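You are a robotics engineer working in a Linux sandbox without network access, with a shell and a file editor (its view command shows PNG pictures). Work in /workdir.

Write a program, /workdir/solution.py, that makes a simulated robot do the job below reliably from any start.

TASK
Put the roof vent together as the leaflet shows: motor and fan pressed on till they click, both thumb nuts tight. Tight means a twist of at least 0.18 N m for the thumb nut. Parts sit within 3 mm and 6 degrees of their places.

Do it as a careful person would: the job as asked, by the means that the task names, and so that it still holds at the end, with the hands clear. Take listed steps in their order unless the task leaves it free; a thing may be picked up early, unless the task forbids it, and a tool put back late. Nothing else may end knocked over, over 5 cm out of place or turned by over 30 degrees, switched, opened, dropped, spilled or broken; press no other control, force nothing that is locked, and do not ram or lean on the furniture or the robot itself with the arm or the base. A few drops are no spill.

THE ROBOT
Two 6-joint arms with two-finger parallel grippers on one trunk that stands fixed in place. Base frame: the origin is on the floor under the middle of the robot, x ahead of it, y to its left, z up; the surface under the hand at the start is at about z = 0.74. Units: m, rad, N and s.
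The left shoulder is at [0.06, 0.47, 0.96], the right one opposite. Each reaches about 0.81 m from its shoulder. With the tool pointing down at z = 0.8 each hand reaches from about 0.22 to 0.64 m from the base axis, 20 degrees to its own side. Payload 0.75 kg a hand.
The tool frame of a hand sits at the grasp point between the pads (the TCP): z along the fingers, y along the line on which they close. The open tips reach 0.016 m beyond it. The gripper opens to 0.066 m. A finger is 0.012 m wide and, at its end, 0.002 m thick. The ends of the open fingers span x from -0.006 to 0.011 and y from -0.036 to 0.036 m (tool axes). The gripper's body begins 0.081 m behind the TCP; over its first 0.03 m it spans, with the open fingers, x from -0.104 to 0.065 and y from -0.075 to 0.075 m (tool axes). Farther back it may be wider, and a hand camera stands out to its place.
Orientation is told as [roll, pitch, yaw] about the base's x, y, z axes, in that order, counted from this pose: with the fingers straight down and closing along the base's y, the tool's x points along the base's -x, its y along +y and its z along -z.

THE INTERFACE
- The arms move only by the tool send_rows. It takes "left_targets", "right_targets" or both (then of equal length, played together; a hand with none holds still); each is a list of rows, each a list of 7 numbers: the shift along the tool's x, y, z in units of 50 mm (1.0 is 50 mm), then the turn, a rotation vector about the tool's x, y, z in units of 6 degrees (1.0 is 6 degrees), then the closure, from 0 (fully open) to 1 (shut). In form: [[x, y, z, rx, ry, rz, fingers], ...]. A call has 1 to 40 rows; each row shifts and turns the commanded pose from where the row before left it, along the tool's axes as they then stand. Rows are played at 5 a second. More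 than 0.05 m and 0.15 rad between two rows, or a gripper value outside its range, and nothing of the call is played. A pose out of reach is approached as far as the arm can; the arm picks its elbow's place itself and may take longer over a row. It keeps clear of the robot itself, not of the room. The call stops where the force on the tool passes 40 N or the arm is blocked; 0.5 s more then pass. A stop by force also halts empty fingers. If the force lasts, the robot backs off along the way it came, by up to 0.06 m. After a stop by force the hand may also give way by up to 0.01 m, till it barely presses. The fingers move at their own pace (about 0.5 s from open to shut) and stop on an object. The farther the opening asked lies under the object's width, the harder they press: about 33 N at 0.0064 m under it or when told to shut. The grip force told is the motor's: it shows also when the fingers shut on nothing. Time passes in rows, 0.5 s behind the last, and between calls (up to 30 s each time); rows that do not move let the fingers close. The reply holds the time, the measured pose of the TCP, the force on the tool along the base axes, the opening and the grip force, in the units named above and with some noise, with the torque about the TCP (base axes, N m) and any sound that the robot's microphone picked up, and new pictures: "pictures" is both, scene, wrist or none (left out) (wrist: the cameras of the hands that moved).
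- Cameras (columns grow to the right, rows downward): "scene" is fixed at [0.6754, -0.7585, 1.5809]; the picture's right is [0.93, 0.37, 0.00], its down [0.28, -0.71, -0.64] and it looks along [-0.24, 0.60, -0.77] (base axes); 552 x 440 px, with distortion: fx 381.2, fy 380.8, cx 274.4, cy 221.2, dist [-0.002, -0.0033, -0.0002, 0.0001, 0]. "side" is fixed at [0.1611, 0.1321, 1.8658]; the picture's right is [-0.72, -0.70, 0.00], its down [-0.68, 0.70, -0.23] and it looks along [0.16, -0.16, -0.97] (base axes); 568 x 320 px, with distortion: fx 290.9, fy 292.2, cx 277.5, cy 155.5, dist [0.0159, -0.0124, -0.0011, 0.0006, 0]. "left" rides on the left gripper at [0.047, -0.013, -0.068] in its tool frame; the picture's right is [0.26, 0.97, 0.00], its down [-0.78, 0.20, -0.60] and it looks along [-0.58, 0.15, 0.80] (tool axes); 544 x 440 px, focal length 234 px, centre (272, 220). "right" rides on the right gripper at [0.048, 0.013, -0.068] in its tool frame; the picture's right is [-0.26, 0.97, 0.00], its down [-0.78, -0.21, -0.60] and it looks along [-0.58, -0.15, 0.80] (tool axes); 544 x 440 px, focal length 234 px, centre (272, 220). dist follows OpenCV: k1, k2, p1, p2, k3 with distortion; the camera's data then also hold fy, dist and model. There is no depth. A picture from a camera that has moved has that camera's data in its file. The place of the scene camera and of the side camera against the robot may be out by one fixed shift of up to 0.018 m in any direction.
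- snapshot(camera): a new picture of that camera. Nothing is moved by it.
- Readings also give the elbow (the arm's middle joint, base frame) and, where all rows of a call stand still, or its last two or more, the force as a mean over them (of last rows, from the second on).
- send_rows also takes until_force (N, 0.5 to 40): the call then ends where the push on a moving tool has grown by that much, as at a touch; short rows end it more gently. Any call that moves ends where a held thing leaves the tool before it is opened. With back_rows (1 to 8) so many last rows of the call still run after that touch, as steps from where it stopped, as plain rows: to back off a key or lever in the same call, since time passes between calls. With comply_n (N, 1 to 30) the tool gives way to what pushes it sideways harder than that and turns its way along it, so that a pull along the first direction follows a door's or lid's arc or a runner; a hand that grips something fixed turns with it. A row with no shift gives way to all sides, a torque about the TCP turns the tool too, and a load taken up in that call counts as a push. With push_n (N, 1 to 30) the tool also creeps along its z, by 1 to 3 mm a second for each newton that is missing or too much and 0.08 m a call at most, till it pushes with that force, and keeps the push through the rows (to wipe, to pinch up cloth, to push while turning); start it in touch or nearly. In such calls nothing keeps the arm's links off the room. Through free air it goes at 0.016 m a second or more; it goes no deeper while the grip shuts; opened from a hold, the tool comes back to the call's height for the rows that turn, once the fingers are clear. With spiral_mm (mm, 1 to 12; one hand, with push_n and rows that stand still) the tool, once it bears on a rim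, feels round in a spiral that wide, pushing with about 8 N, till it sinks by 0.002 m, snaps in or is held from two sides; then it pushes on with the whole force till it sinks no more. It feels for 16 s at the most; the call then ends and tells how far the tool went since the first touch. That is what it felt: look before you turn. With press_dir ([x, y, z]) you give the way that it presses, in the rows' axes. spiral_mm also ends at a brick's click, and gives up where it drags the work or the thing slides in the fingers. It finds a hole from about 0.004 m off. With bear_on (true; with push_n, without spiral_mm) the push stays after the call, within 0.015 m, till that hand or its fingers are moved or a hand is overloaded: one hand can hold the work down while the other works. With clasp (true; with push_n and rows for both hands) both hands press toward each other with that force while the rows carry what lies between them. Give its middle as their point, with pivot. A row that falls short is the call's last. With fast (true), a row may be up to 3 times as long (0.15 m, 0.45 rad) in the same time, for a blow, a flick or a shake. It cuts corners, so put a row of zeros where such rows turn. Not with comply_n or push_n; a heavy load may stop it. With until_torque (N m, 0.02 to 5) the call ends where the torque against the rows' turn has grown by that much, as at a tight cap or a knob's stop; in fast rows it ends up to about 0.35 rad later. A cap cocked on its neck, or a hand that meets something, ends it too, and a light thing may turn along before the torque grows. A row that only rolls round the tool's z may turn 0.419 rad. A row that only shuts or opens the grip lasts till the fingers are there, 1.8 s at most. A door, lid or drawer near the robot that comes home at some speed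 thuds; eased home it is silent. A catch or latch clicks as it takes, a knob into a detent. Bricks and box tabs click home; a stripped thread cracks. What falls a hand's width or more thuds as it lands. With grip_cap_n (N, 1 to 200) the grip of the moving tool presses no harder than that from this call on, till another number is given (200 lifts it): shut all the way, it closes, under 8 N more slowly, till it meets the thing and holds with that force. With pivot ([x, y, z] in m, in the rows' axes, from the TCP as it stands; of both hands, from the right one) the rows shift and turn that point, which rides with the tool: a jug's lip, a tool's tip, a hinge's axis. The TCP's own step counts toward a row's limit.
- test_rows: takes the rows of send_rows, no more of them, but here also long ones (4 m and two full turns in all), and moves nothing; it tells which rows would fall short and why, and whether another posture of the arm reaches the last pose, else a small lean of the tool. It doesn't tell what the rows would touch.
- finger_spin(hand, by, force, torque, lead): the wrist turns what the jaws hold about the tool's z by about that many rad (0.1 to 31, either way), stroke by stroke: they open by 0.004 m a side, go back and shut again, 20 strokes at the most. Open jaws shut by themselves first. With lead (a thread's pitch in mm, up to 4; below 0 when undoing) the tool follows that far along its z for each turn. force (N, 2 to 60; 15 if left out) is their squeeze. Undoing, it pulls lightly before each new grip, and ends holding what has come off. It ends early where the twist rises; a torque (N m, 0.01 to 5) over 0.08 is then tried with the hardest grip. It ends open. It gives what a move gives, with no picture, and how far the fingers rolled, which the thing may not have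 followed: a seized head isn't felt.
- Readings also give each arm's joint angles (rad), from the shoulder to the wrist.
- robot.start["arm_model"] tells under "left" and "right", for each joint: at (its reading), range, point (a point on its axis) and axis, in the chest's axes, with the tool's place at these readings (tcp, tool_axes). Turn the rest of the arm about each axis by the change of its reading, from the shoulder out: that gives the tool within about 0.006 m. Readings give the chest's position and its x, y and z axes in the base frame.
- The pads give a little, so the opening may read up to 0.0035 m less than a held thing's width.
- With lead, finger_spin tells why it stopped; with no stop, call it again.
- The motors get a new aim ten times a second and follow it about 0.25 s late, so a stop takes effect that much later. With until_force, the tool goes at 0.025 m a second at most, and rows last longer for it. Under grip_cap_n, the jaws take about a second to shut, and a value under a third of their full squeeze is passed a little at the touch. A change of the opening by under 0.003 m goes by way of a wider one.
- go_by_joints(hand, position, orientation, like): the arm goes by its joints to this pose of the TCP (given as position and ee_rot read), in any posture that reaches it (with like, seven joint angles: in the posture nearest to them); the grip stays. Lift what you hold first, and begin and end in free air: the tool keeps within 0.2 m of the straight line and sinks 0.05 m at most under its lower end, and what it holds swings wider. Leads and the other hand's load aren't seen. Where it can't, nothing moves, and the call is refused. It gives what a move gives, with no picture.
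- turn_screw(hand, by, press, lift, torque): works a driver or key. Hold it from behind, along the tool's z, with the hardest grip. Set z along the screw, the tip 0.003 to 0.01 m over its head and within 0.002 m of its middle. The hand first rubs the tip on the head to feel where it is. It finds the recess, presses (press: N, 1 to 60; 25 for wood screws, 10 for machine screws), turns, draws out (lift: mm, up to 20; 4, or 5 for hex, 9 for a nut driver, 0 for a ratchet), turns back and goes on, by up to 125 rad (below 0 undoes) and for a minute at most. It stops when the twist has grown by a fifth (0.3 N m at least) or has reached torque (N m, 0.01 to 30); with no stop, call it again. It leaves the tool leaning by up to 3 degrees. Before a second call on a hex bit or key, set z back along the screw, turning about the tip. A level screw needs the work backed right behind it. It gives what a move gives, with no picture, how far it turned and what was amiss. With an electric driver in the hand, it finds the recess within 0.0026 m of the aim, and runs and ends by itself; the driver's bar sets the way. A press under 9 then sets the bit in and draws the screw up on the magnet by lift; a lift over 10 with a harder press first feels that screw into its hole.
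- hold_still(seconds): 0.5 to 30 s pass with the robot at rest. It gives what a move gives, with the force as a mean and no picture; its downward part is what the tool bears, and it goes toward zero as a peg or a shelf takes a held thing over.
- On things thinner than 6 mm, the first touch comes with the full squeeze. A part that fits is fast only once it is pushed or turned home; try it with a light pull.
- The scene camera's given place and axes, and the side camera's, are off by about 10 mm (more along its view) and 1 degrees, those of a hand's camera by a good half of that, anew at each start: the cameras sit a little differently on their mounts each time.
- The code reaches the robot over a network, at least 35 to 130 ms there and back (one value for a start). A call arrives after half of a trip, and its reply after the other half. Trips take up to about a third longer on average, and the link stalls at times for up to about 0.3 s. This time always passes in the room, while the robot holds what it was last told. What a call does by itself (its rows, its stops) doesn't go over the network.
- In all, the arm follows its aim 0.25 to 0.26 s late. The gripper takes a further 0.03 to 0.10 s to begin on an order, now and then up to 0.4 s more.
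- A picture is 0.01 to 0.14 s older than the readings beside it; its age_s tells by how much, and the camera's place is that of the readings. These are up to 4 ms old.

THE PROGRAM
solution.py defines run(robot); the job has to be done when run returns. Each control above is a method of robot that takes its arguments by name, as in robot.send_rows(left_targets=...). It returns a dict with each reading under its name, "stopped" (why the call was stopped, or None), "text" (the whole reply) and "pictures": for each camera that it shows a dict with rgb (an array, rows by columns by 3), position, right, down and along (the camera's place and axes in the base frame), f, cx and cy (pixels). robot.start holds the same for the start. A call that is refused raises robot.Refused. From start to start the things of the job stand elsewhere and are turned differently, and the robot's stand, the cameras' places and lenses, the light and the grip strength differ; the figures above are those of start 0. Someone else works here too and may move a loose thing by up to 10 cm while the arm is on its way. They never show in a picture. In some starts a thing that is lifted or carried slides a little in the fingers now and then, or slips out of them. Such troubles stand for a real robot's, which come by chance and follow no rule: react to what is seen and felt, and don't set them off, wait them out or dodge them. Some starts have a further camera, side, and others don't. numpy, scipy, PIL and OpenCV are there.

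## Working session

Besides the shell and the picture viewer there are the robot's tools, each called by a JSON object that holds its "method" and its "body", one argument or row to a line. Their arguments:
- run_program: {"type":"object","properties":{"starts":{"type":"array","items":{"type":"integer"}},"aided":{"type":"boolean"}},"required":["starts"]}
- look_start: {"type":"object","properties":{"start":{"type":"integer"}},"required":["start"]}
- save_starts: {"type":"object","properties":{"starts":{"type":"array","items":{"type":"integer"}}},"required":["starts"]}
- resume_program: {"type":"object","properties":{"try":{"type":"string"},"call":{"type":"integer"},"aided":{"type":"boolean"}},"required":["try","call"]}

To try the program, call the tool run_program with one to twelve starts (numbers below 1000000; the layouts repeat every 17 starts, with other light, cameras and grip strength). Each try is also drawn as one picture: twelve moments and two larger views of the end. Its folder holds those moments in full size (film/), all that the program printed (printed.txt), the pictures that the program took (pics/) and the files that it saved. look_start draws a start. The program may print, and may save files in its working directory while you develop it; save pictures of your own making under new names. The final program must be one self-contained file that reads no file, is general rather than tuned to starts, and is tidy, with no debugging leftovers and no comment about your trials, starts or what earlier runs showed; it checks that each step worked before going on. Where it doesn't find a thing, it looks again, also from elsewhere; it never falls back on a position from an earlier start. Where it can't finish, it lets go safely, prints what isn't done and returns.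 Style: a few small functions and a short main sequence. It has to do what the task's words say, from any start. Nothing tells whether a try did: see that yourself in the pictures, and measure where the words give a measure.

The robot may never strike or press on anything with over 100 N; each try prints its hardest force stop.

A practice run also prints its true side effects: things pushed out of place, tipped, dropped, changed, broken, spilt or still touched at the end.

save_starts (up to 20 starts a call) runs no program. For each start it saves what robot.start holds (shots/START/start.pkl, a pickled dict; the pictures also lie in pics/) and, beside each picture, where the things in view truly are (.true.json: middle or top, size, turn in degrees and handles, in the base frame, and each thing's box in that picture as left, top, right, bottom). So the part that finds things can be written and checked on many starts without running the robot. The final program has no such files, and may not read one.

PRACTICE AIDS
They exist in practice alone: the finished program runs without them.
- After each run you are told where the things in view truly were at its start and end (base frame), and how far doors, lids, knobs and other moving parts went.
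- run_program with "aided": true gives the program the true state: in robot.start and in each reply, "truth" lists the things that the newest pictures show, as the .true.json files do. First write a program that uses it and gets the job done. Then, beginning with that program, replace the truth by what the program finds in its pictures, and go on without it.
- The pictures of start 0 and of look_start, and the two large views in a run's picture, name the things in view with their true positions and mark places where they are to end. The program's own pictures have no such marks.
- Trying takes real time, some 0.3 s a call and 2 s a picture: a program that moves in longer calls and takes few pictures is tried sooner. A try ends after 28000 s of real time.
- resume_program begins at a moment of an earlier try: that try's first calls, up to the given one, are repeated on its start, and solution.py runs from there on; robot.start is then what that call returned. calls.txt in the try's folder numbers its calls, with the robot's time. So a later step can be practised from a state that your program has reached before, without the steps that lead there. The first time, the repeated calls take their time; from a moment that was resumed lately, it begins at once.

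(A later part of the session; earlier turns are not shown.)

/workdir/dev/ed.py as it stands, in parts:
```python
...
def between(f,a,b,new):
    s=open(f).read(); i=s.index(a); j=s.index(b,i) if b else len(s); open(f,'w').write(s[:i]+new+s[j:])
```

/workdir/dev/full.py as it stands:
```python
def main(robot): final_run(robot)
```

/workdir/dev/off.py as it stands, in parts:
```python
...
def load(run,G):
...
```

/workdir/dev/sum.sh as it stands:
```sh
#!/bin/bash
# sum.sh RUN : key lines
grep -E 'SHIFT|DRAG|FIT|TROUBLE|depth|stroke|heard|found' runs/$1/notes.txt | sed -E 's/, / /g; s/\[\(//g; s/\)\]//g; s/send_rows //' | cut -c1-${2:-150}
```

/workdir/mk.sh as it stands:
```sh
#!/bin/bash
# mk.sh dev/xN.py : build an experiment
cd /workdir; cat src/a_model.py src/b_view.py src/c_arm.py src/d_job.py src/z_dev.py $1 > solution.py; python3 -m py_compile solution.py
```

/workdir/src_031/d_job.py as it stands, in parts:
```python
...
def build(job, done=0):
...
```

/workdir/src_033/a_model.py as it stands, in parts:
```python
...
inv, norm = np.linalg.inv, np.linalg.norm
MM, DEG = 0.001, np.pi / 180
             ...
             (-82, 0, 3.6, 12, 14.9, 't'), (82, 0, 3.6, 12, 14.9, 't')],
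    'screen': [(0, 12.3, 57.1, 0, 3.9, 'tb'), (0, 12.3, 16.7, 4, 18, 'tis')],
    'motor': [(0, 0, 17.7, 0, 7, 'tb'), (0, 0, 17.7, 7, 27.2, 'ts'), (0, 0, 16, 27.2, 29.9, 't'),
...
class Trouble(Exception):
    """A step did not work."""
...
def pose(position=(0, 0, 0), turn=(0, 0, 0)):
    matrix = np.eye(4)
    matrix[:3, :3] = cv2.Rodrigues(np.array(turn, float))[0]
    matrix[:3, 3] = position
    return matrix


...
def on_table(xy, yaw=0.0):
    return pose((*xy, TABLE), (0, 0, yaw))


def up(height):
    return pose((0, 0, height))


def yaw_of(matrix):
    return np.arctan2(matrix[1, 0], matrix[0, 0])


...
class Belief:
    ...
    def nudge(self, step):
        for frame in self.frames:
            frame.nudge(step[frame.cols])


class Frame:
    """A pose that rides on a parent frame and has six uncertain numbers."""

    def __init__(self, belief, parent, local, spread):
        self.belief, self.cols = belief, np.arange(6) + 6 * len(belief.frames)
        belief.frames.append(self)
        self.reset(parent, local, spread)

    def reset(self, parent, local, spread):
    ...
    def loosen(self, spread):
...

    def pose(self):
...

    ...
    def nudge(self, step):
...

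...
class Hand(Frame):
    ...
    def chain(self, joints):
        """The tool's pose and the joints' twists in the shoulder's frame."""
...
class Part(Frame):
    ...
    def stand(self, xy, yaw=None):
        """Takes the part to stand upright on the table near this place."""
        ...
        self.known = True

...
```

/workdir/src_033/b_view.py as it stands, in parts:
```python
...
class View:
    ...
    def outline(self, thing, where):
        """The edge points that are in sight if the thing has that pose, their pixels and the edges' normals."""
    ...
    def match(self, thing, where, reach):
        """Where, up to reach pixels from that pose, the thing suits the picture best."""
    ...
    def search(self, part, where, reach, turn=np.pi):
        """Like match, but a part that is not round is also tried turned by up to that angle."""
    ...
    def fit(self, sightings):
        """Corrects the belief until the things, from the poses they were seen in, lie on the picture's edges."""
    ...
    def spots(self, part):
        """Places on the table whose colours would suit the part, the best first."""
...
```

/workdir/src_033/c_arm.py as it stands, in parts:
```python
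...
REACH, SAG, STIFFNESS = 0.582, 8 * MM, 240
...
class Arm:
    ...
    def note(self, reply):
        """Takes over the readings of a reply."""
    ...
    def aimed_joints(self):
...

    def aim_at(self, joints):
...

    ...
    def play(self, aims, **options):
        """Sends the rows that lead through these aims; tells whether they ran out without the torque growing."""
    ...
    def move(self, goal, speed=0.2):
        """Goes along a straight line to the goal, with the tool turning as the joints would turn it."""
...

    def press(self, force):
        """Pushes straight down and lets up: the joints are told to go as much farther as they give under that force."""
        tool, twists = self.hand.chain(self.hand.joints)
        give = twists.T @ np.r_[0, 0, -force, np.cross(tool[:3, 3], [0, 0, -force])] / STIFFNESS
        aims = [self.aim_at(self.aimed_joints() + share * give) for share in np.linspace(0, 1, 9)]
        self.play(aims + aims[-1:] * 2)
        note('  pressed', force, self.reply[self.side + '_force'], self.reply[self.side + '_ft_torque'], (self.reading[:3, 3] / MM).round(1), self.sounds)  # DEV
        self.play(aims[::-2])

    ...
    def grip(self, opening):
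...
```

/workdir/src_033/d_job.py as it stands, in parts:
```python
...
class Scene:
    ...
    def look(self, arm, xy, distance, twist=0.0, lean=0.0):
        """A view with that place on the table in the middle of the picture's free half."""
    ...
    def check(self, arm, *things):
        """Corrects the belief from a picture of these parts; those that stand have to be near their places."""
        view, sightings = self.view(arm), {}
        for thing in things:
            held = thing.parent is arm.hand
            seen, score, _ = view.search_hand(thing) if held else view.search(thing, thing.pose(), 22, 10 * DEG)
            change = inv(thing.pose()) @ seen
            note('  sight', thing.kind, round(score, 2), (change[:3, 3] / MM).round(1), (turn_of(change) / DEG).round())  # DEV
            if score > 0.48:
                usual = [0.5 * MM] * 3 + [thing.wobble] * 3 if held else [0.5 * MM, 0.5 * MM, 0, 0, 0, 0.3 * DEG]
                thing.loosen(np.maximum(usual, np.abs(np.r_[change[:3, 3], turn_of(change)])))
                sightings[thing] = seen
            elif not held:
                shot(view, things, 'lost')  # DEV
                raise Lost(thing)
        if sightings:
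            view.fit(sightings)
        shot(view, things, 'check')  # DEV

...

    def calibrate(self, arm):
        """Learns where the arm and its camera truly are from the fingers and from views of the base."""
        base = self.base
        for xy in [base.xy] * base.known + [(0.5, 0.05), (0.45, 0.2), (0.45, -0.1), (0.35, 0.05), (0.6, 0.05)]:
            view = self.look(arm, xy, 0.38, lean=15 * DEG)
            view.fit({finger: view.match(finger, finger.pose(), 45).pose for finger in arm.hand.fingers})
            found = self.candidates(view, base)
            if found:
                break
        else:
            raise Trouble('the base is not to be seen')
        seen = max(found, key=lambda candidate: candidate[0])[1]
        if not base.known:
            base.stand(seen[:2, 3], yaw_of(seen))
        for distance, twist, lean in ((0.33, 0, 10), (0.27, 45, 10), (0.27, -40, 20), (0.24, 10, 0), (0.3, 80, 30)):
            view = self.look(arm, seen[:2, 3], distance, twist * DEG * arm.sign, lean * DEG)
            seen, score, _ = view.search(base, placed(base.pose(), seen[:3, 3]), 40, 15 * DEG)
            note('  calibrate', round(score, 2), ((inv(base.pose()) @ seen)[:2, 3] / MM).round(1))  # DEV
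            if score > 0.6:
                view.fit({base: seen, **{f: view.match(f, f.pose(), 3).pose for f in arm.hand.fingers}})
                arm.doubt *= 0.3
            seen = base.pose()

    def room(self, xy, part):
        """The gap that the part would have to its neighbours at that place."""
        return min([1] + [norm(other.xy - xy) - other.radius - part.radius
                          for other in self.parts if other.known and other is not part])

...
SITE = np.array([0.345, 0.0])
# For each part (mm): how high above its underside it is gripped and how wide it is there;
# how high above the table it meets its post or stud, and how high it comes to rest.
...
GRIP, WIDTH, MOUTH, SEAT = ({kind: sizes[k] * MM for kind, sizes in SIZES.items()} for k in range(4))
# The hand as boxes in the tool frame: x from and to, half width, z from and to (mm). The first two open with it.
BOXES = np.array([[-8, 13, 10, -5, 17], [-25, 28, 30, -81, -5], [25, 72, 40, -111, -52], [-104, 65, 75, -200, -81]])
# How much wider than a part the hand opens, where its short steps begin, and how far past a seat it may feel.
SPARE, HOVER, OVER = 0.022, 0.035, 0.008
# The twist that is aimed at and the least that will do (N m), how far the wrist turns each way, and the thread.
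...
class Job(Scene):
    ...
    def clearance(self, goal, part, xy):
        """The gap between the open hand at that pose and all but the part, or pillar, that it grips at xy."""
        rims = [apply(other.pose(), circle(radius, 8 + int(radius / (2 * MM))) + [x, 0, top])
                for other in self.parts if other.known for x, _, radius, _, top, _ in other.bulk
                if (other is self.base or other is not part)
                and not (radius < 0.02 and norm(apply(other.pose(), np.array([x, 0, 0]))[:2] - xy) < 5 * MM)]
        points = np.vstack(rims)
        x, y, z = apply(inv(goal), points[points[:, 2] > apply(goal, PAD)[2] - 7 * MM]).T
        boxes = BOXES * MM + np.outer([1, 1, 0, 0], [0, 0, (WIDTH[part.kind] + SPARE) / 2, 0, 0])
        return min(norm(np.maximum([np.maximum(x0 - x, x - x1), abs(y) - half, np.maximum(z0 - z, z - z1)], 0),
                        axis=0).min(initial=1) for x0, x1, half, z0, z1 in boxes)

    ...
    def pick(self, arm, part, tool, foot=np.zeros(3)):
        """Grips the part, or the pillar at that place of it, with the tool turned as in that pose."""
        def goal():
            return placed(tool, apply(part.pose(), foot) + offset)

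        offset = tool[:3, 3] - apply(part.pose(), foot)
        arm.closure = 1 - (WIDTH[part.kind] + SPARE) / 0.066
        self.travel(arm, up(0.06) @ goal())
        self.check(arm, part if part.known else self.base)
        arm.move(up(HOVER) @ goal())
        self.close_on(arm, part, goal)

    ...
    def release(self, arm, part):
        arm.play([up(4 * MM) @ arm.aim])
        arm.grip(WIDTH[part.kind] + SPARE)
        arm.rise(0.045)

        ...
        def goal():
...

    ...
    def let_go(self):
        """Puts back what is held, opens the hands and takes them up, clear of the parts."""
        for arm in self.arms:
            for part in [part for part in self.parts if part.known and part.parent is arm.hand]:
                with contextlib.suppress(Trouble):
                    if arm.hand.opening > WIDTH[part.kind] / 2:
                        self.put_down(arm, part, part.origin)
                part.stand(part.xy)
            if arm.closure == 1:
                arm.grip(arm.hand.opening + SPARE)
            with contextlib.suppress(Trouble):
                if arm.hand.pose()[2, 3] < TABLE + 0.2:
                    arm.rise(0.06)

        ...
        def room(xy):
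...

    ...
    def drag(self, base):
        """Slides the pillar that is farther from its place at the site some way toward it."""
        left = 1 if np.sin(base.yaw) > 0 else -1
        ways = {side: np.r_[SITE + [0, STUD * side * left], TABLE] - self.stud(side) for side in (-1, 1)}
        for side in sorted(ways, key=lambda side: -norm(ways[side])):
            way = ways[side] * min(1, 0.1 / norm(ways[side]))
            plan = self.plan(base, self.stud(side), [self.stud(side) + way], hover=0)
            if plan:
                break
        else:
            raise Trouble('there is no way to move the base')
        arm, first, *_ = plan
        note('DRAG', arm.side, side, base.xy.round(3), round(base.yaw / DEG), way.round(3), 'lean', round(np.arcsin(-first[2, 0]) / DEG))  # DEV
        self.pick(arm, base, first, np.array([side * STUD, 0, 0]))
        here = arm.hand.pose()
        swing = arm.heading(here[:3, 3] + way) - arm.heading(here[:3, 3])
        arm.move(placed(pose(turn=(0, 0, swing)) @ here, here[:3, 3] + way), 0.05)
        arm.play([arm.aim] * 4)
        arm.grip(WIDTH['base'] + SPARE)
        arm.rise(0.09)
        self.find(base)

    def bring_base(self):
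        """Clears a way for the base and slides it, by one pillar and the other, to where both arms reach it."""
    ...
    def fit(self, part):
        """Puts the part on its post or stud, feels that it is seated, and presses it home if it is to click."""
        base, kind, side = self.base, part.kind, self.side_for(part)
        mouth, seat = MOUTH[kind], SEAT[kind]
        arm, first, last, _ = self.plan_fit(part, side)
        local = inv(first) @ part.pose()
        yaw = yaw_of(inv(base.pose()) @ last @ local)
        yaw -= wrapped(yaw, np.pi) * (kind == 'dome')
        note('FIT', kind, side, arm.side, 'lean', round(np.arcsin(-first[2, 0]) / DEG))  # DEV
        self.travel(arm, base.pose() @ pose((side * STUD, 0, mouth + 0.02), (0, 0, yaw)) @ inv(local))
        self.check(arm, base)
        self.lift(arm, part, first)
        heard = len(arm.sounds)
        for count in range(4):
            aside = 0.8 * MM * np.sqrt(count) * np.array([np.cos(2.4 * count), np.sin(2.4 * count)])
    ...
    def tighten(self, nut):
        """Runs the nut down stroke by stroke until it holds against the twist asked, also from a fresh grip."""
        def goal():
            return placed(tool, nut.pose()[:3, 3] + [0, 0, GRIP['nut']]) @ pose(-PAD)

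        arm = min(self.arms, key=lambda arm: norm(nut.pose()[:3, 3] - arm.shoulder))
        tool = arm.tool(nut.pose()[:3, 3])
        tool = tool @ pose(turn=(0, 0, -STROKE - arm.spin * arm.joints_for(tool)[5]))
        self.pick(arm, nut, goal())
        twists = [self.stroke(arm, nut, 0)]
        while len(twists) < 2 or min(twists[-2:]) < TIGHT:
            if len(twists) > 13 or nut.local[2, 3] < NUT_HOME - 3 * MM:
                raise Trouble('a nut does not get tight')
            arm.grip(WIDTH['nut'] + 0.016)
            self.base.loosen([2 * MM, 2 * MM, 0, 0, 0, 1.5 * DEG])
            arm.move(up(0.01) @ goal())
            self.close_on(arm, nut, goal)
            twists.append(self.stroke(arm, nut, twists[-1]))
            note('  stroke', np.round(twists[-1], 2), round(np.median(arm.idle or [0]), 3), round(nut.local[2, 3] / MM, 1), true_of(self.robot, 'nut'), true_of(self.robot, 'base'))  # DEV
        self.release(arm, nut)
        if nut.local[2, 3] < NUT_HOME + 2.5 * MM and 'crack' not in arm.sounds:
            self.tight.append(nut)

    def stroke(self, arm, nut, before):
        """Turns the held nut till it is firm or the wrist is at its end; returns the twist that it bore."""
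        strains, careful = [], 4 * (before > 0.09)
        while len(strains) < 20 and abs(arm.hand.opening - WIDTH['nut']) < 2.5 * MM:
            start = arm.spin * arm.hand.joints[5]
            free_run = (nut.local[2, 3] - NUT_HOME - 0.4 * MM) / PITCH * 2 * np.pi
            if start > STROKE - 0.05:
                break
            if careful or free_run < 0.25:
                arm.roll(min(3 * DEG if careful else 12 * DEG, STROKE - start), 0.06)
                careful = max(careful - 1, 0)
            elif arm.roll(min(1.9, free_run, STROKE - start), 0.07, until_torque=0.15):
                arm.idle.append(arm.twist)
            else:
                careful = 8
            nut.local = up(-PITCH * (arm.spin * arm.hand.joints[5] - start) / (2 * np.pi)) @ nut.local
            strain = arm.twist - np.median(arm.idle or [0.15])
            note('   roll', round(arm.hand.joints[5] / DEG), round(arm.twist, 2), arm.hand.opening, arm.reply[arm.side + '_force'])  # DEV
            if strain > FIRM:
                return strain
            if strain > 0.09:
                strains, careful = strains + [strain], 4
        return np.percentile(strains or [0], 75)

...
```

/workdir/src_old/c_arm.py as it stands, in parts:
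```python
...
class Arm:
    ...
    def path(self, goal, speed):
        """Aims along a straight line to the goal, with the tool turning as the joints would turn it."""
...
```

View /workdir/view/a.png

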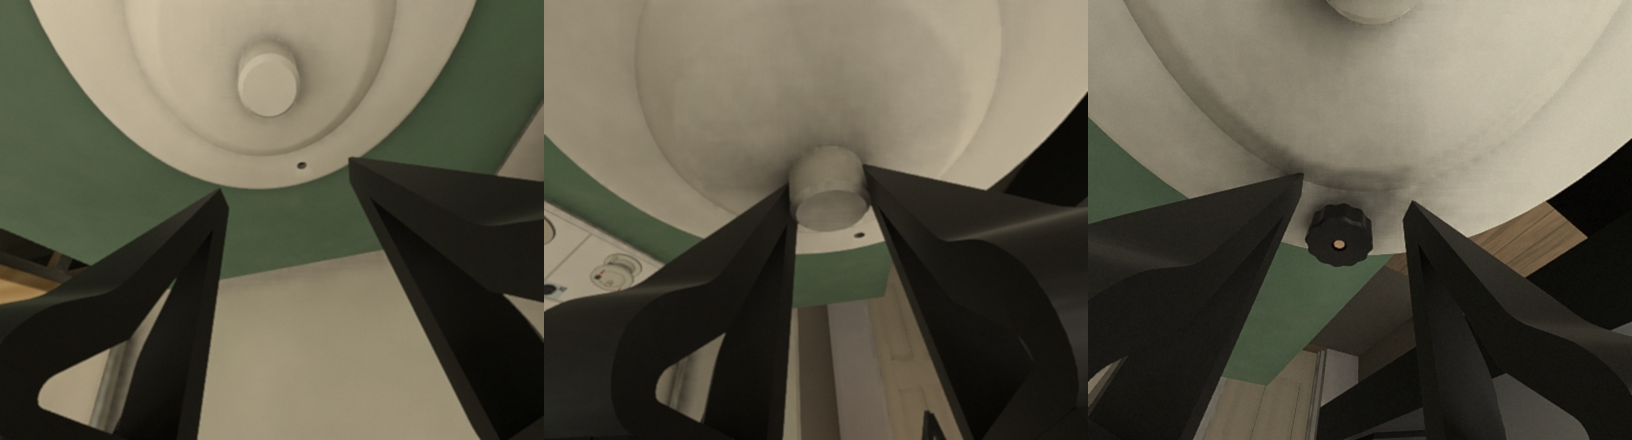

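```bash
cd /workdir; cat > dev/rings.py <<'E'
"""which rings (r,z) of a part show edges, over logged checks"""
import sys,pickle,numpy as np,cv2; sys.path.insert(0,'/workdir/dev'); import off
G=off.env(); MM=.001
kind,state,rs,zs=sys.argv[1],sys.argv[2],np.arange(*eval(sys.argv[3])),np.arange(*eval(sys.argv[4]))
acc=np.zeros((len(zs),len(rs))); cnt=acc.copy()
for run in sys.argv[5:]:
    L,job,view=off.load(run,G); st=pickle.load(open('/workdir/runs/%s/state_%s.pkl'%(run,state),'rb')); fr=job.belief.frames; job.belief.cov=st['cov']
    for f,d in zip(fr,st['frames']):
        vars(f).update({k:v for k,v in d.items() if k!='own'}); f.parent=None if d['parent'] is None else fr[d['parent']]; f.fitted=[fr[i] for i in d['fitted']]
    for a,d in zip(job.arms,st['arms']): vars(a).update(d)
    part=[p for p in job.parts if p.kind==kind][0]
    ks=[]
    for l in open('/workdir/runs/%s/notes.txt'%run):
        w=l.split()
        if w[0][0]!='#' or int(w[0][1:])<=st['call']: continue
        if w[1]=='width': break
        if w[1]=='sight' and w[2]==kind: ks.append(int(w[0][1:]))
    for k in ks:
        arm,v=view(k)
        try: job.check(arm,part)
        except Exception as e: print(run,k,e); continue
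        own=part.own
        for i,z in enumerate(zs):
            for j,r in enumerate(rs):
                ring=G['circle'](1,120); edges=np.c_[r*MM*ring+[0,0,z*MM],np.cross([0,0,1],ring)]
                part.edges=lambda eye:edges; part.own=[(0,0,.001,0,.001,'')]
                pts,px,n=v.outline(part,part.pose())
                if len(px):
                    g=np.float32(px[:,None]+np.array([-.7,.7])[:,None]*n[:,None]); pr=cv2.remap(v.rgb,g,None,cv2.INTER_LINEAR)
                    acc[i,j]+=np.minimum(np.linalg.norm(pr[:,1]-pr[:,0],axis=1),15).sum(); cnt[i,j]+=len(px)
        del part.edges; part.own=own
m=acc/np.maximum(cnt,1)
pk=(m==cv2.dilate(m,np.ones((5,5))))
for i,j in sorted(np.argwhere(pk),key=lambda p:-m[tuple(p)])[:6]: print('r',rs[j],'z',zs[i],round(m[i,j],2))
cv2.imwrite('/workdir/view/a.png',cv2.resize(np.uint8(255*m/m.max())[::-1],None,fx=12,fy=12,interpolation=0))
E
python3 dev/rings.py screen base 40,60,.5 0,6,.5 033_start103 033_start104 033_start114 033_start115; python3 dev/rings.py dome step5 40,80,1 10,34,1 033_start103 033_start104 033_start114 033_start115 033_start109
```

```text
033_start114 531 the screen is not where it was
r 51.5 z 3.5 13.01
r 57.0 z 4.0 11.54
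r 41.0 z 1.0 10.74
r 44.0 z 2.5 10.57
r 46.0 z 0.0 10.56
r 43.0 z 0.0 10.52
r 66 z 15 7.87
r 53 z 25 3.9
r 79 z 32 2.85
r 40 z 10 1.84
r 78 z 16 1.55
r 40 z 27 1.45
```

View /workdir/view/a.png

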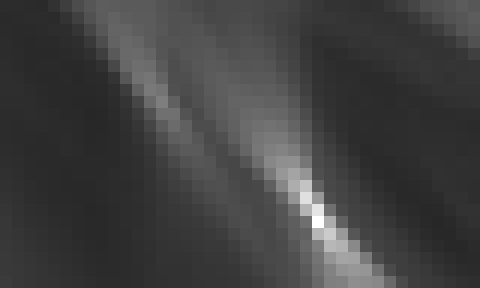

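```bash
cd /workdir; cat > /tmp/e.py <<'E'
import sys; sys.path.insert(0,'dev'); from ed import *
rep(A,"'screen': [(0, 12.3, 57.1, 0, 3.9, 'tb'), (0, 12.3, 16.7, 4, 18, 'tis')],",
      "'screen': [(0, 51.5, 57.1, 0, 3.9, 'tbi'), (0, 12.3, 51.5, 0, 3, ''), (0, 12.3, 16.7, 4, 18, 'tis')],")
rep(A,"""            frame.nudge(step[frame.cols])

""","""            frame.nudge(step[frame.cols])

    def copy(self):
        return self.cov.copy(), [dict(vars(frame)) for frame in self.frames]

    def restore(self, copy):
        self.cov = copy[0]
        for frame, values in zip(self.frames, copy[1]):
            vars(frame).update(values)

""")
between(C,"    def press(self, force):","        self.play(aims + aims[-1:] * 2)",'''    def aim_with(self, force):
        """The aim at which the soft joints make the tool exert that much more force."""
        tool, twists = self.hand.chain(self.hand.joints)
        return self.aim_at(self.aimed_joints() + twists.T @ np.r_[force, np.cross(tool[:3, 3], force)] / STIFFNESS)

    def relax(self):
        """Takes out the strain that friction holds in the joints, so that the hand only rests lightly downward."""
        self.play([self.aim_with(np.add(self.reply[self.side + '_force'], [0, 0, -1.5]))])

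    def press(self, force):
        """Pushes straight down with that force and lets up."""
        aims = [self.aim_with([0, 0, -part]) for part in np.linspace(0, force, 9)]
''')
between(D,"    def calibrate(self, arm):","    def room(self",'''    def lock_on(self, arm, view):
        """Fits the belief to the base and the fingers in this view; that is undone unless the base then suits well."""
        base = self.base
        tries = [view.search(base, on_table(spot[:2], base.yaw), 10) for spot in view.spots(base)[:4]]
        tries += [view.search(base, base.pose(), 40, 15 * DEG)] if base.known else []
        for seen in sorted(tries, key=lambda seen: -seen.evidence)[:2]:
            before = self.belief.copy()
            if not base.known:
                base.stand(seen.pose[:2, 3], yaw_of(seen.pose))
            view.fit({base: seen.pose, **{finger: view.match(finger, finger.pose(), 3).pose for finger in view.fingers}})
            after = view.match(base, base.pose(), 1)
            note('  calibrate', round(seen.score, 2), round(seen.evidence), '->', round(after.score, 2), round(after.evidence))  # DEV
            if after.score > 0.62:
                return True
            self.belief.restore(before)
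        return False

    def calibrate(self, arm):
        """Learns where the arm and its camera truly are from its fingers and from several views of the base."""
        places, misses = ((0.5, 0.05), (0.45, 0.2), (0.45, -0.1), (0.35, 0.05), (0.6, 0.05), (0.5, -0.25)), 0
        xy = self.base.xy if self.base.known else places[0]
        view = self.look(arm, xy, 0.38, lean=15 * DEG)
        view.fit({finger: view.match(finger, finger.pose(), 45).pose for finger in view.fingers})
        while not self.lock_on(arm, view):
            misses += 1
            if misses > 2 * len(places):
                raise Trouble('the base is not to be seen')
            view = self.look(arm, places[misses % len(places)], 0.38, misses * 5 * DEG * arm.sign, 15 * DEG)
        for distance, twist, lean in 2 * ((0.33, 0, 10), (0.27, 45, 10), (0.27, -40, 20), (0.24, 10, 0), (0.3, 80, 30)):
            if arm.doubt > 0.005 and self.lock_on(arm, self.look(arm, self.base.xy, distance, twist * DEG * arm.sign,
                                                                 lean * DEG)):
                arm.doubt *= 0.3

''')
rep(D,"lock_on(self, arm, view)","lock_on(self, view)"); rep(D,"self.lock_on(arm, view)","self.lock_on(view)")
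rep(D,"""            if arm.doubt > 0.005 and self.lock_on(arm, self.look(arm, self.base.xy, distance, twist * DEG * arm.sign,
                                                                 lean * DEG)):
                arm.doubt *= 0.3
""","""            if self.lock_on(self.look(arm, self.base.xy, distance, twist * DEG * arm.sign, lean * DEG)):
                arm.doubt *= 0.3
            if arm.doubt < 0.005:
                break
""")
rep(D,"            if score > 0.48:\n","            if score > (0.36 if norm(change[:3, 3]) < 2 * MM else 0.48):\n")
between(D,"# For each part (mm): how high","# The hand as boxes",'''# For each part (mm): how high above its underside it is gripped, how wide it is there and how far the hand opens;
# how high above the table it meets its post or stud, and how high it comes to rest.
SIZES = {'base': (45, 18.4, 40, 0, 0), 'screen': (13.5, 32.8, 55, 34.5, 9), 'motor': (17, 35, 57, 35, 27),
         'fan': (20, 20.4, 42, 68, 57.5), 'spacer': (26, 18, 40, 109, 50), 'dome': (39, 27.2, 49, 97, 80),
         'nut': (11, 26.3, 39, 109, 101)}
GRIP, WIDTH, OPEN, MOUTH, SEAT = ({kind: sizes[k] * MM for kind, sizes in SIZES.items()} for k in range(5))
''')
rep(D,"""# How much wider than a part the hand opens, where its short steps begin, and how far past a seat it may feel.
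SPARE, HOVER, OVER = 0.022, 0.035, 0.008""","""# How high above its goal the hand begins its short steps, and how far past a seat it may feel.
HOVER, OVER = 0.035, 0.008""")
rep(D,"(WIDTH[part.kind] + SPARE) / 2","OPEN[part.kind] / 2")
rep(D,"(WIDTH[part.kind] + SPARE) / 0.066","OPEN[part.kind] / 0.066")
rep(D,"arm.grip(WIDTH[part.kind] + SPARE)","arm.grip(OPEN[part.kind])")
rep(D,"arm.grip(WIDTH['base'] + SPARE)","arm.grip(OPEN['base'])")
rep(D,"arm.grip(arm.hand.opening + SPARE)","arm.grip(arm.hand.opening + 0.013)")
rep(D,"""            arm.grip(WIDTH['nut'] + 0.016)
            self.base.loosen([2 * MM, 2 * MM, 0, 0, 0, 1.5 * DEG])
            arm.move(up(0.01) @ goal())
""","""            self.release(arm, nut)
            self.base.loosen([2 * MM, 2 * MM, 0, 0, 0, 1.5 * DEG])
            arm.move(up(0.022) @ goal())
""")
rep(D,"""        strains, careful = [], 4 * (before > 0.09)
""","""        strains, careful = [], 4 * (before > 0.09)
        arm.relax()
""")
rep(D,"""        mouth, seat = MOUTH[kind], SEAT[kind]
        arm, first""","""        mouth, seat = MOUTH[kind], SEAT[kind]
        if kind != 'nut' and norm(base.xy - self.site) > 0.03:
            self.bring_base()
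        arm, first""")
E
python3 /tmp/e.py; grep -n SPARE src/*.py
cat > dev/cal3.py <<'E'
import sys,numpy as np; sys.path.insert(0,'/workdir/dev'); import off
np.set_printoptions(suppress=True,linewidth=170); G=off.env(); out=[]; G['note']=lambda *a: out.append(' '.join(map(str,a[1:])))
for run in sys.argv[1:]:
    L,job,view=off.load(run,G); base=job.base
    T={x['name'].split()[-1]:x for x in L[0][2]['truth']}
    last=max(int(l.split()[0][1:]) for l in open('/workdir/runs/%s/notes.txt'%run) if 'calibrate' in l)
    for k in [k for k in range(1,last+1) if L[k][2].get('pictures')]:
        arm,v=view(k)
        if not getattr(arm,'f',0): v.fit({f:v.match(f,f.pose(),45).pose for f in arm.hand.fingers}); arm.f=1; out.append('\n  '+arm.side)
        ok=job.lock_on(v); out.append('|' if ok else 'X|')
        if ok and arm.f>1: arm.doubt*=.3
        arm.f+=ok
    print(run,((base.xy-T['base']['centre'][:2])*1e3).round(1),round(base.yaw*57.3),T['base']['yaw'],*out); out.clear()
E
for r in 033_start103 033_start104 033_start109 033_start113 033_start114 033_start115 031_start0 031_start14 031_start3 031_start7 031_start8; do python3 dev/cal3.py $r > /tmp/c_$r.txt 2>&1 & done; wait; cat /tmp/c_03*.txt
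```

```text
031_start0 [6.9 1.2] 80 -100.0 
  left 0.74 270 -> 0.82 315 | 0.83 326 -> 0.85 337 | 0.83 312 -> 0.84 320 | 0.83 323 -> 0.84 328 | 0.84 286 -> 0.84 288 | 0.83 318 -> 0.83 320 | 
  right 0.84 335 -> 0.85 340 | 0.85 340 -> 0.85 340 | 0.83 316 -> 0.83 317 | 0.83 317 -> 0.83 317 | 0.83 317 -> 0.83 318 | 0.84 323 -> 0.84 323 |
031_start14 [-1.2  0.1] 87 -93.0 
  left 0.84 322 -> 0.85 327 | 0.84 337 -> 0.84 337 | 0.84 324 -> 0.84 325 | 0.85 337 -> 0.85 338 | 0.84 297 -> 0.84 297 | 0.85 329 -> 0.85 329 | 
  right 0.84 332 -> 0.85 342 | 0.85 341 -> 0.85 343 | 0.85 317 -> 0.85 318 | 0.83 319 -> 0.84 320 | 0.85 321 -> 0.85 322 | 0.84 326 -> 0.84 325 |
031_start3 [-3.7  1.1] -88 -89.0 
  left 0.83 229 -> 0.84 233 | 0.83 331 -> 0.84 334 | 0.84 323 -> 0.84 323 | 0.84 315 -> 0.84 314 | 0.83 288 -> 0.83 289 | 0.85 328 -> 0.85 329 | 
  right 0.82 320 -> 0.84 332 | 0.83 330 -> 0.83 330 | 0.82 309 -> 0.82 309 | 0.82 320 -> 0.83 321 | 0.82 289 -> 0.82 287 | 0.84 324 -> 0.84 325 |
031_start7 [-0.6  1.7] -87 93.0 
  left 0.8 298 -> 0.84 326 | 0.85 345 -> 0.85 345 | 0.84 335 -> 0.84 335 | 0.84 319 -> 0.84 320 | 0.84 309 -> 0.85 310 | 0.86 341 -> 0.86 341 | 
  right 0.81 315 -> 0.85 337 | 0.85 341 -> 0.85 341 | 0.82 319 -> 0.83 320 | 0.84 333 -> 0.84 334 | 0.85 297 -> 0.85 299 | 0.84 326 -> 0.84 326 |
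031_start8 [2.4 0.3] -6 174.0 
  left 0.83 317 -> 0.84 324 | 0.85 335 -> 0.85 335 | 0.85 326 -> 0.85 327 | 0.84 312 -> 0.84 314 | 0.85 327 -> 0.85 327 | 0.85 312 -> 0.85 313 | 
  right 0.83 327 -> 0.86 343 | 0.87 349 -> 0.87 349 | 0.85 334 -> 0.85 334 | 0.85 325 -> 0.86 327 | 0.86 325 -> 0.86 328 | 0.85 297 -> 0.86 298 |
033_start103 [-2.6  6.9] 86 -95.0 
  left 0.75 248 -> 0.82 284 | 0.8 306 -> 0.83 326 | 0.83 322 -> 0.84 329 | 0.82 320 -> 0.83 323 | 0.85 302 -> 0.85 302 | 0.84 320 -> 0.84 325 | 
  right 0.76 281 -> 0.85 337 | 0.84 331 -> 0.84 330 | 0.82 315 -> 0.82 315 | 0.83 325 -> 0.83 326 | 0.83 313 -> 0.83 312 | 0.83 316 -> 0.83 317 |
033_start104 [-0.9  3.4] 84 84.0 
  left 0.8 305 -> 0.84 330 | 0.84 336 -> 0.84 337 | 0.84 337 -> 0.85 339 | 0.85 338 -> 0.85 340 | 0.86 312 -> 0.85 310 | 0.83 321 -> 0.83 323 | 
  right 0.81 313 -> 0.83 329 | 0.84 333 -> 0.84 332 | 0.84 300 -> 0.84 302 | 0.83 312 -> 0.82 310 | 0.84 320 -> 0.84 320 | 0.84 325 -> 0.84 324 |
033_start109 [-1.4  1.9] -87 93.0 
  left 0.81 278 -> 0.83 293 | 0.84 334 -> 0.84 334 | 0.84 302 -> 0.84 302 | 0.84 316 -> 0.84 317 | 0.84 301 -> 0.84 300 | 0.85 329 -> 0.85 329 | 
  right 0.8 310 -> 0.85 339 | 0.85 332 -> 0.85 329 | 0.83 325 -> 0.84 327 | 0.84 330 -> 0.84 333 | 0.84 289 -> 0.85 292 | 0.85 333 -> 0.85 333 |
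033_start113 [-4.6 -4.9] 11 12.0 
  left 0.83 318 -> 0.84 319 | 0.85 342 -> 0.85 342 | 0.85 340 -> 0.85 339 | 0.84 299 -> 0.84 299 | 0.85 322 -> 0.85 323 | 0.84 301 -> 0.85 305 | 
  right 0.64 199 -> 0.8 287 | 0.83 312 -> 0.84 318 | 0.84 301 -> 0.85 307 | 0.85 302 -> 0.85 306 | 0.84 287 -> 0.84 287 | 0.83 253 -> 0.83 252 | 0.85 269 -> 0.85 269 |
033_start114 [-2.   2.4] 3 -178.0 
  left 0.72 259 -> 0.86 342 | 0.84 337 -> 0.84 339 | 0.83 327 -> 0.85 329 | 0.84 312 -> 0.85 314 | 0.85 331 -> 0.85 333 | 0.85 318 -> 0.85 320 | 
  right 0.81 297 -> 0.83 309 | 0.82 303 -> 0.82 304 | 0.84 305 -> 0.85 308 | 0.83 294 -> 0.83 293 | 0.83 293 -> 0.83 294 | 0.85 288 -> 0.85 290 |
033_start115 [-1.7 -0.7] 4 -176.0 
  left 0.76 209 -> 0.81 234 | 0.77 102 -> 0.78 103 | 0.79 263 -> 0.83 286 | 0.82 317 -> 0.82 319 | 0.85 314 -> 0.85 315 | 0.84 292 -> 0.84 292 | 0.83 301 -> 0.83 300 | 0.85 290 -> 0.85 290 | 
  right 0.85 336 -> 0.85 338 | 0.86 345 -> 0.86 346 | 0.85 328 -> 0.85 328 | 0.85 304 -> 0.85 304 | 0.85 316 -> 0.85 318 | 0.86 302 -> 0.86 302 |
```

```bash
cd /workdir; cat > dev/cal4.py <<'E'
"""lock_on as if each early picture were the first"""
import sys,numpy as np; sys.path.insert(0,'/workdir/dev'); import off
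np.set_printoptions(suppress=True,linewidth=170); G=off.env(); out=[]; G['note']=lambda *a: out.append(a[4])
for run in sys.argv[1:]:
    L,job,view=off.load(run,G); base=job.base; c0=job.belief.copy()
    T={x['name'].split()[-1]:x for x in L[0][2]['truth']}
    last=min(int(l.split()[0][1:]) for l in open('/workdir/runs/%s/notes.txt'%run) if 'SAVED' in l); res=[]
    for k in [k for k in range(1,last+1) if L[k][2].get('pictures')][12:]:
        job.belief.restore((c0[0].copy(),c0[1])); arm,v=view(k); out.clear()
        v.fit({f:v.match(f,f.pose(),45).pose for f in arm.hand.fingers})
        ok=job.lock_on(v); res.append(('%s:%.0f'%(out[-1],1e3*np.linalg.norm(base.xy-T['base']['centre'][:2])) if ok else 'x%s'%max(out+[0])))
    print(run[4:],*res)
E
sed -i 's/out.append(a\[4\])/out.append(a[4])/' dev/cal4.py
for r in 033_start103 033_start104 033_start109 033_start113 033_start114 033_start115 031_start0 031_start14 031_start3 031_start7 031_start8; do python3 dev/cal4.py $r > /tmp/c_$r.txt 2>&1 & done; wait; cat /tmp/c_03*.txt
cat > dev/chk.py <<'E'
"""replay the checks of a part up to its grip, from a saved state"""
import sys,pickle,numpy as np,cv2; sys.path.insert(0,'/workdir/dev'); import off
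G=off.env(); out=[]; G['note']=lambda *a: out.append(a[2])
kind,state=sys.argv[1:3]
for run in sys.argv[3:]:
    L,job,view=off.load(run,G); st=pickle.load(open('/workdir/runs/%s/state_%s.pkl'%(run,state),'rb')); fr=job.belief.frames; job.belief.cov=st['cov']
    for f,d in zip(fr,st['frames']):
        vars(f).update({k:v for k,v in d.items() if k!='own'}); f.parent=None if d['parent'] is None else fr[d['parent']]; f.fitted=[fr[i] for i in d['fitted']]
    for a,d in zip(job.arms,st['arms']): vars(a).update(d)
    part=[p for p in job.parts if p.kind==kind][0]; res=[]
    for l in open('/workdir/runs/%s/notes.txt'%run):
        w=l.split()
        if w[0][0]!='#' or int(w[0][1:])<=st['call']: continue
        if w[1]=='width': break
        if w[1]=='sight':
            k=int(w[0][1:]); arm,v=view(k); p=[p for p in job.parts if p.kind==w[2]][0]
            try: job.check(arm,p)
            except Exception as e: res.append('lost(%s/%s)'%(out[-1],w[3])); job.belief and p.stand([t for t in L[k][2]['truth'] if t['name'].endswith(w[2])][0]['centre'][:2]); continue
            if p is part: res.append('%s/%s z%.0f'%(out[-1],w[3],1e3*(G['apply'](arm.hand.pose(),G['PAD'])[2]-.74)))
    print(run[4:],*res)
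E
python3 dev/chk.py screen base 033_start{103,104,109,113,114,115} 031_start{0,14,3,7,8}
```

```text
start0 0.82:6 0.84:6 0.82:3 x0.33 x0.38 0.85:10 0.85:8 x0 x0 x0.48
start14 0.84:7 x0.51 x0.49 x0 0.66:313 0.84:11 0.84:10 x0.44 x0 x0.49
start3 0.84:4 0.84:1 x0 x0.32 x0.43 0.83:11 0.82:12 x0 x0 x0
Traceback (most recent call last):
  File "/workdir/dev/cal4.py", line 7, in <module>
    last=min(int(l.split()[0][1:]) for l in open('/workdir/runs/%s/notes.txt'%run) if 'SAVED' in l); res=[]
ValueError: min() iterable argument is empty
start8 0.84:35 0.82:27 0.84:26 x0.35 x0.4 0.83:10 0.84:7 0.85:6 x0 x0
start103 0.83:25 0.82:17 0.65:24 x0.45 x0.43 x0.44 0.84:23 0.84:17 0.64:39 x0 x0.49 x0.47
start104 0.79:8 0.8:6 x0.36 x0.4 x0.36 x0.37 0.85:8 0.84:4 0.81:11 x0 x0.46 x0.46
start109 0.84:10 0.86:9 x0.48 x0 x0.36 x0 0.83:2 0.84:1 x0.47 x0 x0 x0
start113 x0.62 0.82:9 0.8:21 x0.48 x0 x0.45 x0.4 0.82:31 0.83:20 0.82:15 x0 x0 x0
start114 0.81:33 0.83:25 0.84:26 x0 x0 x0 0.79:23 0.82:13 0.84:2 x0 0.83:7 0.84:7
start115 0.85:2 0.86:3 0.83:10 0.85:6 0.85:5 x0.33 x0.39 x0.39 0.78:35 0.79:27 0.85:10 x0 x0.51 x0.5
start103 0.84/0.83 z79 0.82/0.79 z54 0.81/0.76 z36 0.81/0.75 z25 0.77/0.71 z14
start104 0.79/0.75 z76 0.84/0.81 z52 0.83/0.78 z37 0.79/0.74 z26 0.79/0.73 z21 0.78/0.71 z14
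start109 0.81/0.79 z74 0.83/0.79 z52 0.81/0.75 z35 0.79/0.74 z23 0.77/0.7 z15
start113 0.83/0.8 z71 0.83/0.81 z53 0.81/0.77 z36 0.72/0.68 z27 0.78/0.71 z22 0.78/0.71 z15
start114 0.71/0.67 z76 0.68/0.64 z51 0.63/0.6 z32 0.64/0.59 z25 0.58/0.48 z14 0.73/0.67 z77 0.7/0.61 z51 0.66/0.59 z34 0.64/0.6 z25 0.62/0.58 z12
start115 0.7/0.67 z73 0.68/0.62 z50 0.65/0.61 z34 0.62/0.59 z23 0.63/0.58 z13Traceback (most recent call last):
  File "/workdir/dev/chk.py", line 8, in <module>
    vars(f).update({k:v for k,v in d.items() if k!='own'}); f.parent=None if d['parent'] is None else fr[d['parent']]; f.fitted=[fr[i] for i in d['fitted']]
                                                                                                                                                ~^^^^^^^^^^
KeyError: 'fitted'
```

```bash
cd /workdir; sed -i 's/if after.score > 0.62:/if after.score > 0.72:/' src/d_job.py; grep SAVED runs/033_start103/notes.txt | tail -2; cat > dev/r1.py <<'E'
def main(robot): build(load(robot, '/workdir/runs/033_start103/state_step8.pkl'))
E
./mk.sh dev/r1.py
```

```text
#939 SAVED step7
#1011 SAVED step8
```

{"method": "resume_program", "body": {
  "try": "033_start103",
  "call": 1011,
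  "aided": true
}}

```text
start 103: the program ran to its end; ended at 1855 s after 515 calls; force stops 0; side effects: none; picture: runs/034_start103/film.png
truly, at the start (base frame, m): vent base middle [0.535, -0.027, 0.794], turned -95.0 degrees; fly screen middle [0.44, 0.182, 0.749], turned -76.0 degrees; vent dome middle [0.665, -0.328, 0.765], turned -177.0 degrees; spacer middle [0.367, 0.083, 0.76], turned 94.0 degrees; spacer middle [0.388, -0.025, 0.76], turned 114.0 degrees; fan motor middle [0.305, -0.019, 0.76], turned 104.0 degrees; fan middle [0.584, 0.406, 0.753], turned -134.0 degrees; thumb nut middle [0.44, -0.219, 0.747], turned 55.0 degrees; thumb nut middle [0.373, -0.461, 0.747], turned -139.0 degrees
truly, at the end (base frame, m): vent base middle [0.374, -0.016, 0.794], turned -82.0 degrees; fly screen middle [0.374, -0.016, 0.758], turned 178.0 degrees; vent dome middle [0.374, -0.016, 0.845], turned -82.0 degrees; spacer middle [0.363, 0.065, 0.81], turned 78.0 degrees; spacer middle [0.386, -0.097, 0.81], turned 137.0 degrees; fan motor middle [0.374, -0.016, 0.788], turned 96.0 degrees; fan middle [0.373, -0.016, 0.81], turned 174.0 degrees; thumb nut middle [0.364, 0.065, 0.842], turned 85.0 degrees
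left []
```

```bash
cd /workdir; dev/sum.sh 034_start103 200 | grep -v heard; grep -c . runs/034_start103/notes.txt; grep width runs/034_start103/notes.txt | cut -c1-70 | head -20
```

```text
#55   stroke 0.0 0.065 99.3 [0.364 0.068 0.847] -160.0 0 0.839) ([0.389 -0.094 0.848] -78.0 0 0.841 [0.377 -0.013 0.794] -81.0 0 0.74
#81   stroke 0.0 0.054 98.4 [0.364 0.068 0.846] -118.0 0 0.838) ([0.389 -0.094 0.848] -78.0 0 0.841 [0.377 -0.013 0.794] -81.0 0 0.74
#109   stroke 0.0 0.057 97.5 [0.364 0.068 0.845] -72.0 0 0.837) ([0.389 -0.094 0.848] -77.0 0 0.841 [0.376 -0.013 0.794] -81.0 0 0.74
#137   stroke 0.0 0.06 96.6 [0.365 0.07 0.844] -28.0 0 0.837) ([0.389 -0.092 0.848] -77.0 0 0.841 [0.377 -0.011 0.794] -81.0 0 0.74
#166   stroke 0.0 0.06 95.8 [0.364 0.071 0.843] 18.0 0 0.836) ([0.39 -0.091 0.848] -77.0 0 0.841 [0.377 -0.01 0.794] -81.0 0 0.74
#210   stroke 0.31 0.059 95.0 [0.363 0.071 0.842] 89.0 0 0.835) ([0.39 -0.091 0.848] -77.0 0 0.841 [0.376 -0.01 0.794] -81.0 0 0.74
#237   stroke 0.3 0.059 94.9 [0.361 0.072 0.842] 88.0 0 0.835) ([0.389 -0.09 0.848] -76.0 0 0.841 [0.375 -0.009 0.794] -80.0 0 0.74
#302   stroke 0.0 0.097 99.2 [0.362 0.07 0.842] 87.0 0 0.835) ([0.389 -0.091 0.847] 12.0 0 0.839 [0.376 -0.011 0.794] -81.0 0 0.74
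#331   stroke 0.0 0.095 98.4 [0.362 0.07 0.842] 86.0 0 0.835) ([0.387 -0.092 0.846] 57.0 0 0.838 [0.374 -0.011 0.794] -82.0 0 0.74
#361   stroke 0.0 0.085 97.5 [0.363 0.069 0.842] 86.0 0 0.835) ([0.386 -0.093 0.845] 101.0 0 0.837 [0.374 -0.012 0.794] -82.0 0 0.74
#391   stroke 0.0 0.087 96.6 [0.363 0.069 0.842] 87.0 0 0.835) ([0.389 -0.093 0.844] 145.0 0 0.837 [0.376 -0.012 0.794] -81.0 0 0.74
#420   stroke 0.0 0.085 95.7 [0.364 0.068 0.842] 86.0 0 0.835) ([0.387 -0.094 0.843] -169.0 0 0.836 [0.375 -0.013 0.794] -82.0 0 0.74
#471   stroke 0.32 0.082 94.9 [0.364 0.066 0.842] 86.0 0 0.835) ([0.386 -0.096 0.842] -105.0 0 0.835 [0.375 -0.015 0.794] -82.0 0 0.74
#499   stroke 0.28 0.082 94.9 [0.364 0.065 0.842] 86.0 0 0.835) ([0.387 -0.097 0.842] -105.0 0 0.835 [0.375 -0.016 0.794] -82.0 0 0.74
342
#23   width 0.0265 miss [-0.4 -0.3 -0.9] 0
#51   width 0.0269 miss [-0.2 -1.4  0.4] 0
#77   width 0.0262 miss [ 0.6 -0.9 -1. ] 0
#105   width 0.0269 miss [-0.2 -0.7  0.1] 0
#133   width 0.0262 miss [0.4 0.8 0.3] 0
#162   width 0.0269 miss [-0.2 -0.7 -0.5] 0
#192   width 0.0262 miss [-0.7 -0.   0.3] 0
#235   width 0.0269 miss [ 0.8 -2.  -1.2] 0
#270   width 0.0269 miss [ 0.4 -0.9 -0.3] 0
#298   width 0.0262 miss [0.1 0.1 1.3] 0
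#327   width 0.0269 miss [-0.1  0.3 -1.2] 0
#357   width 0.0262 miss [-0.   0.1 -0.4] 0
#387   width 0.0269 miss [ 0.2 -0.6  0.1] 0
#416   width 0.0262 miss [-0.2 -0.8 -0.5] 0
#448   width 0.0269 miss [ 0.9 -2.2 -1.6] 2
#497   width 0.0269 miss [-1.5 -2.2 -0.7] 1
```

```bash
cd /workdir; ./mk.sh dev/full.py; rm -rf src_035; cp -r src src_035
```

```text
(no output)
```

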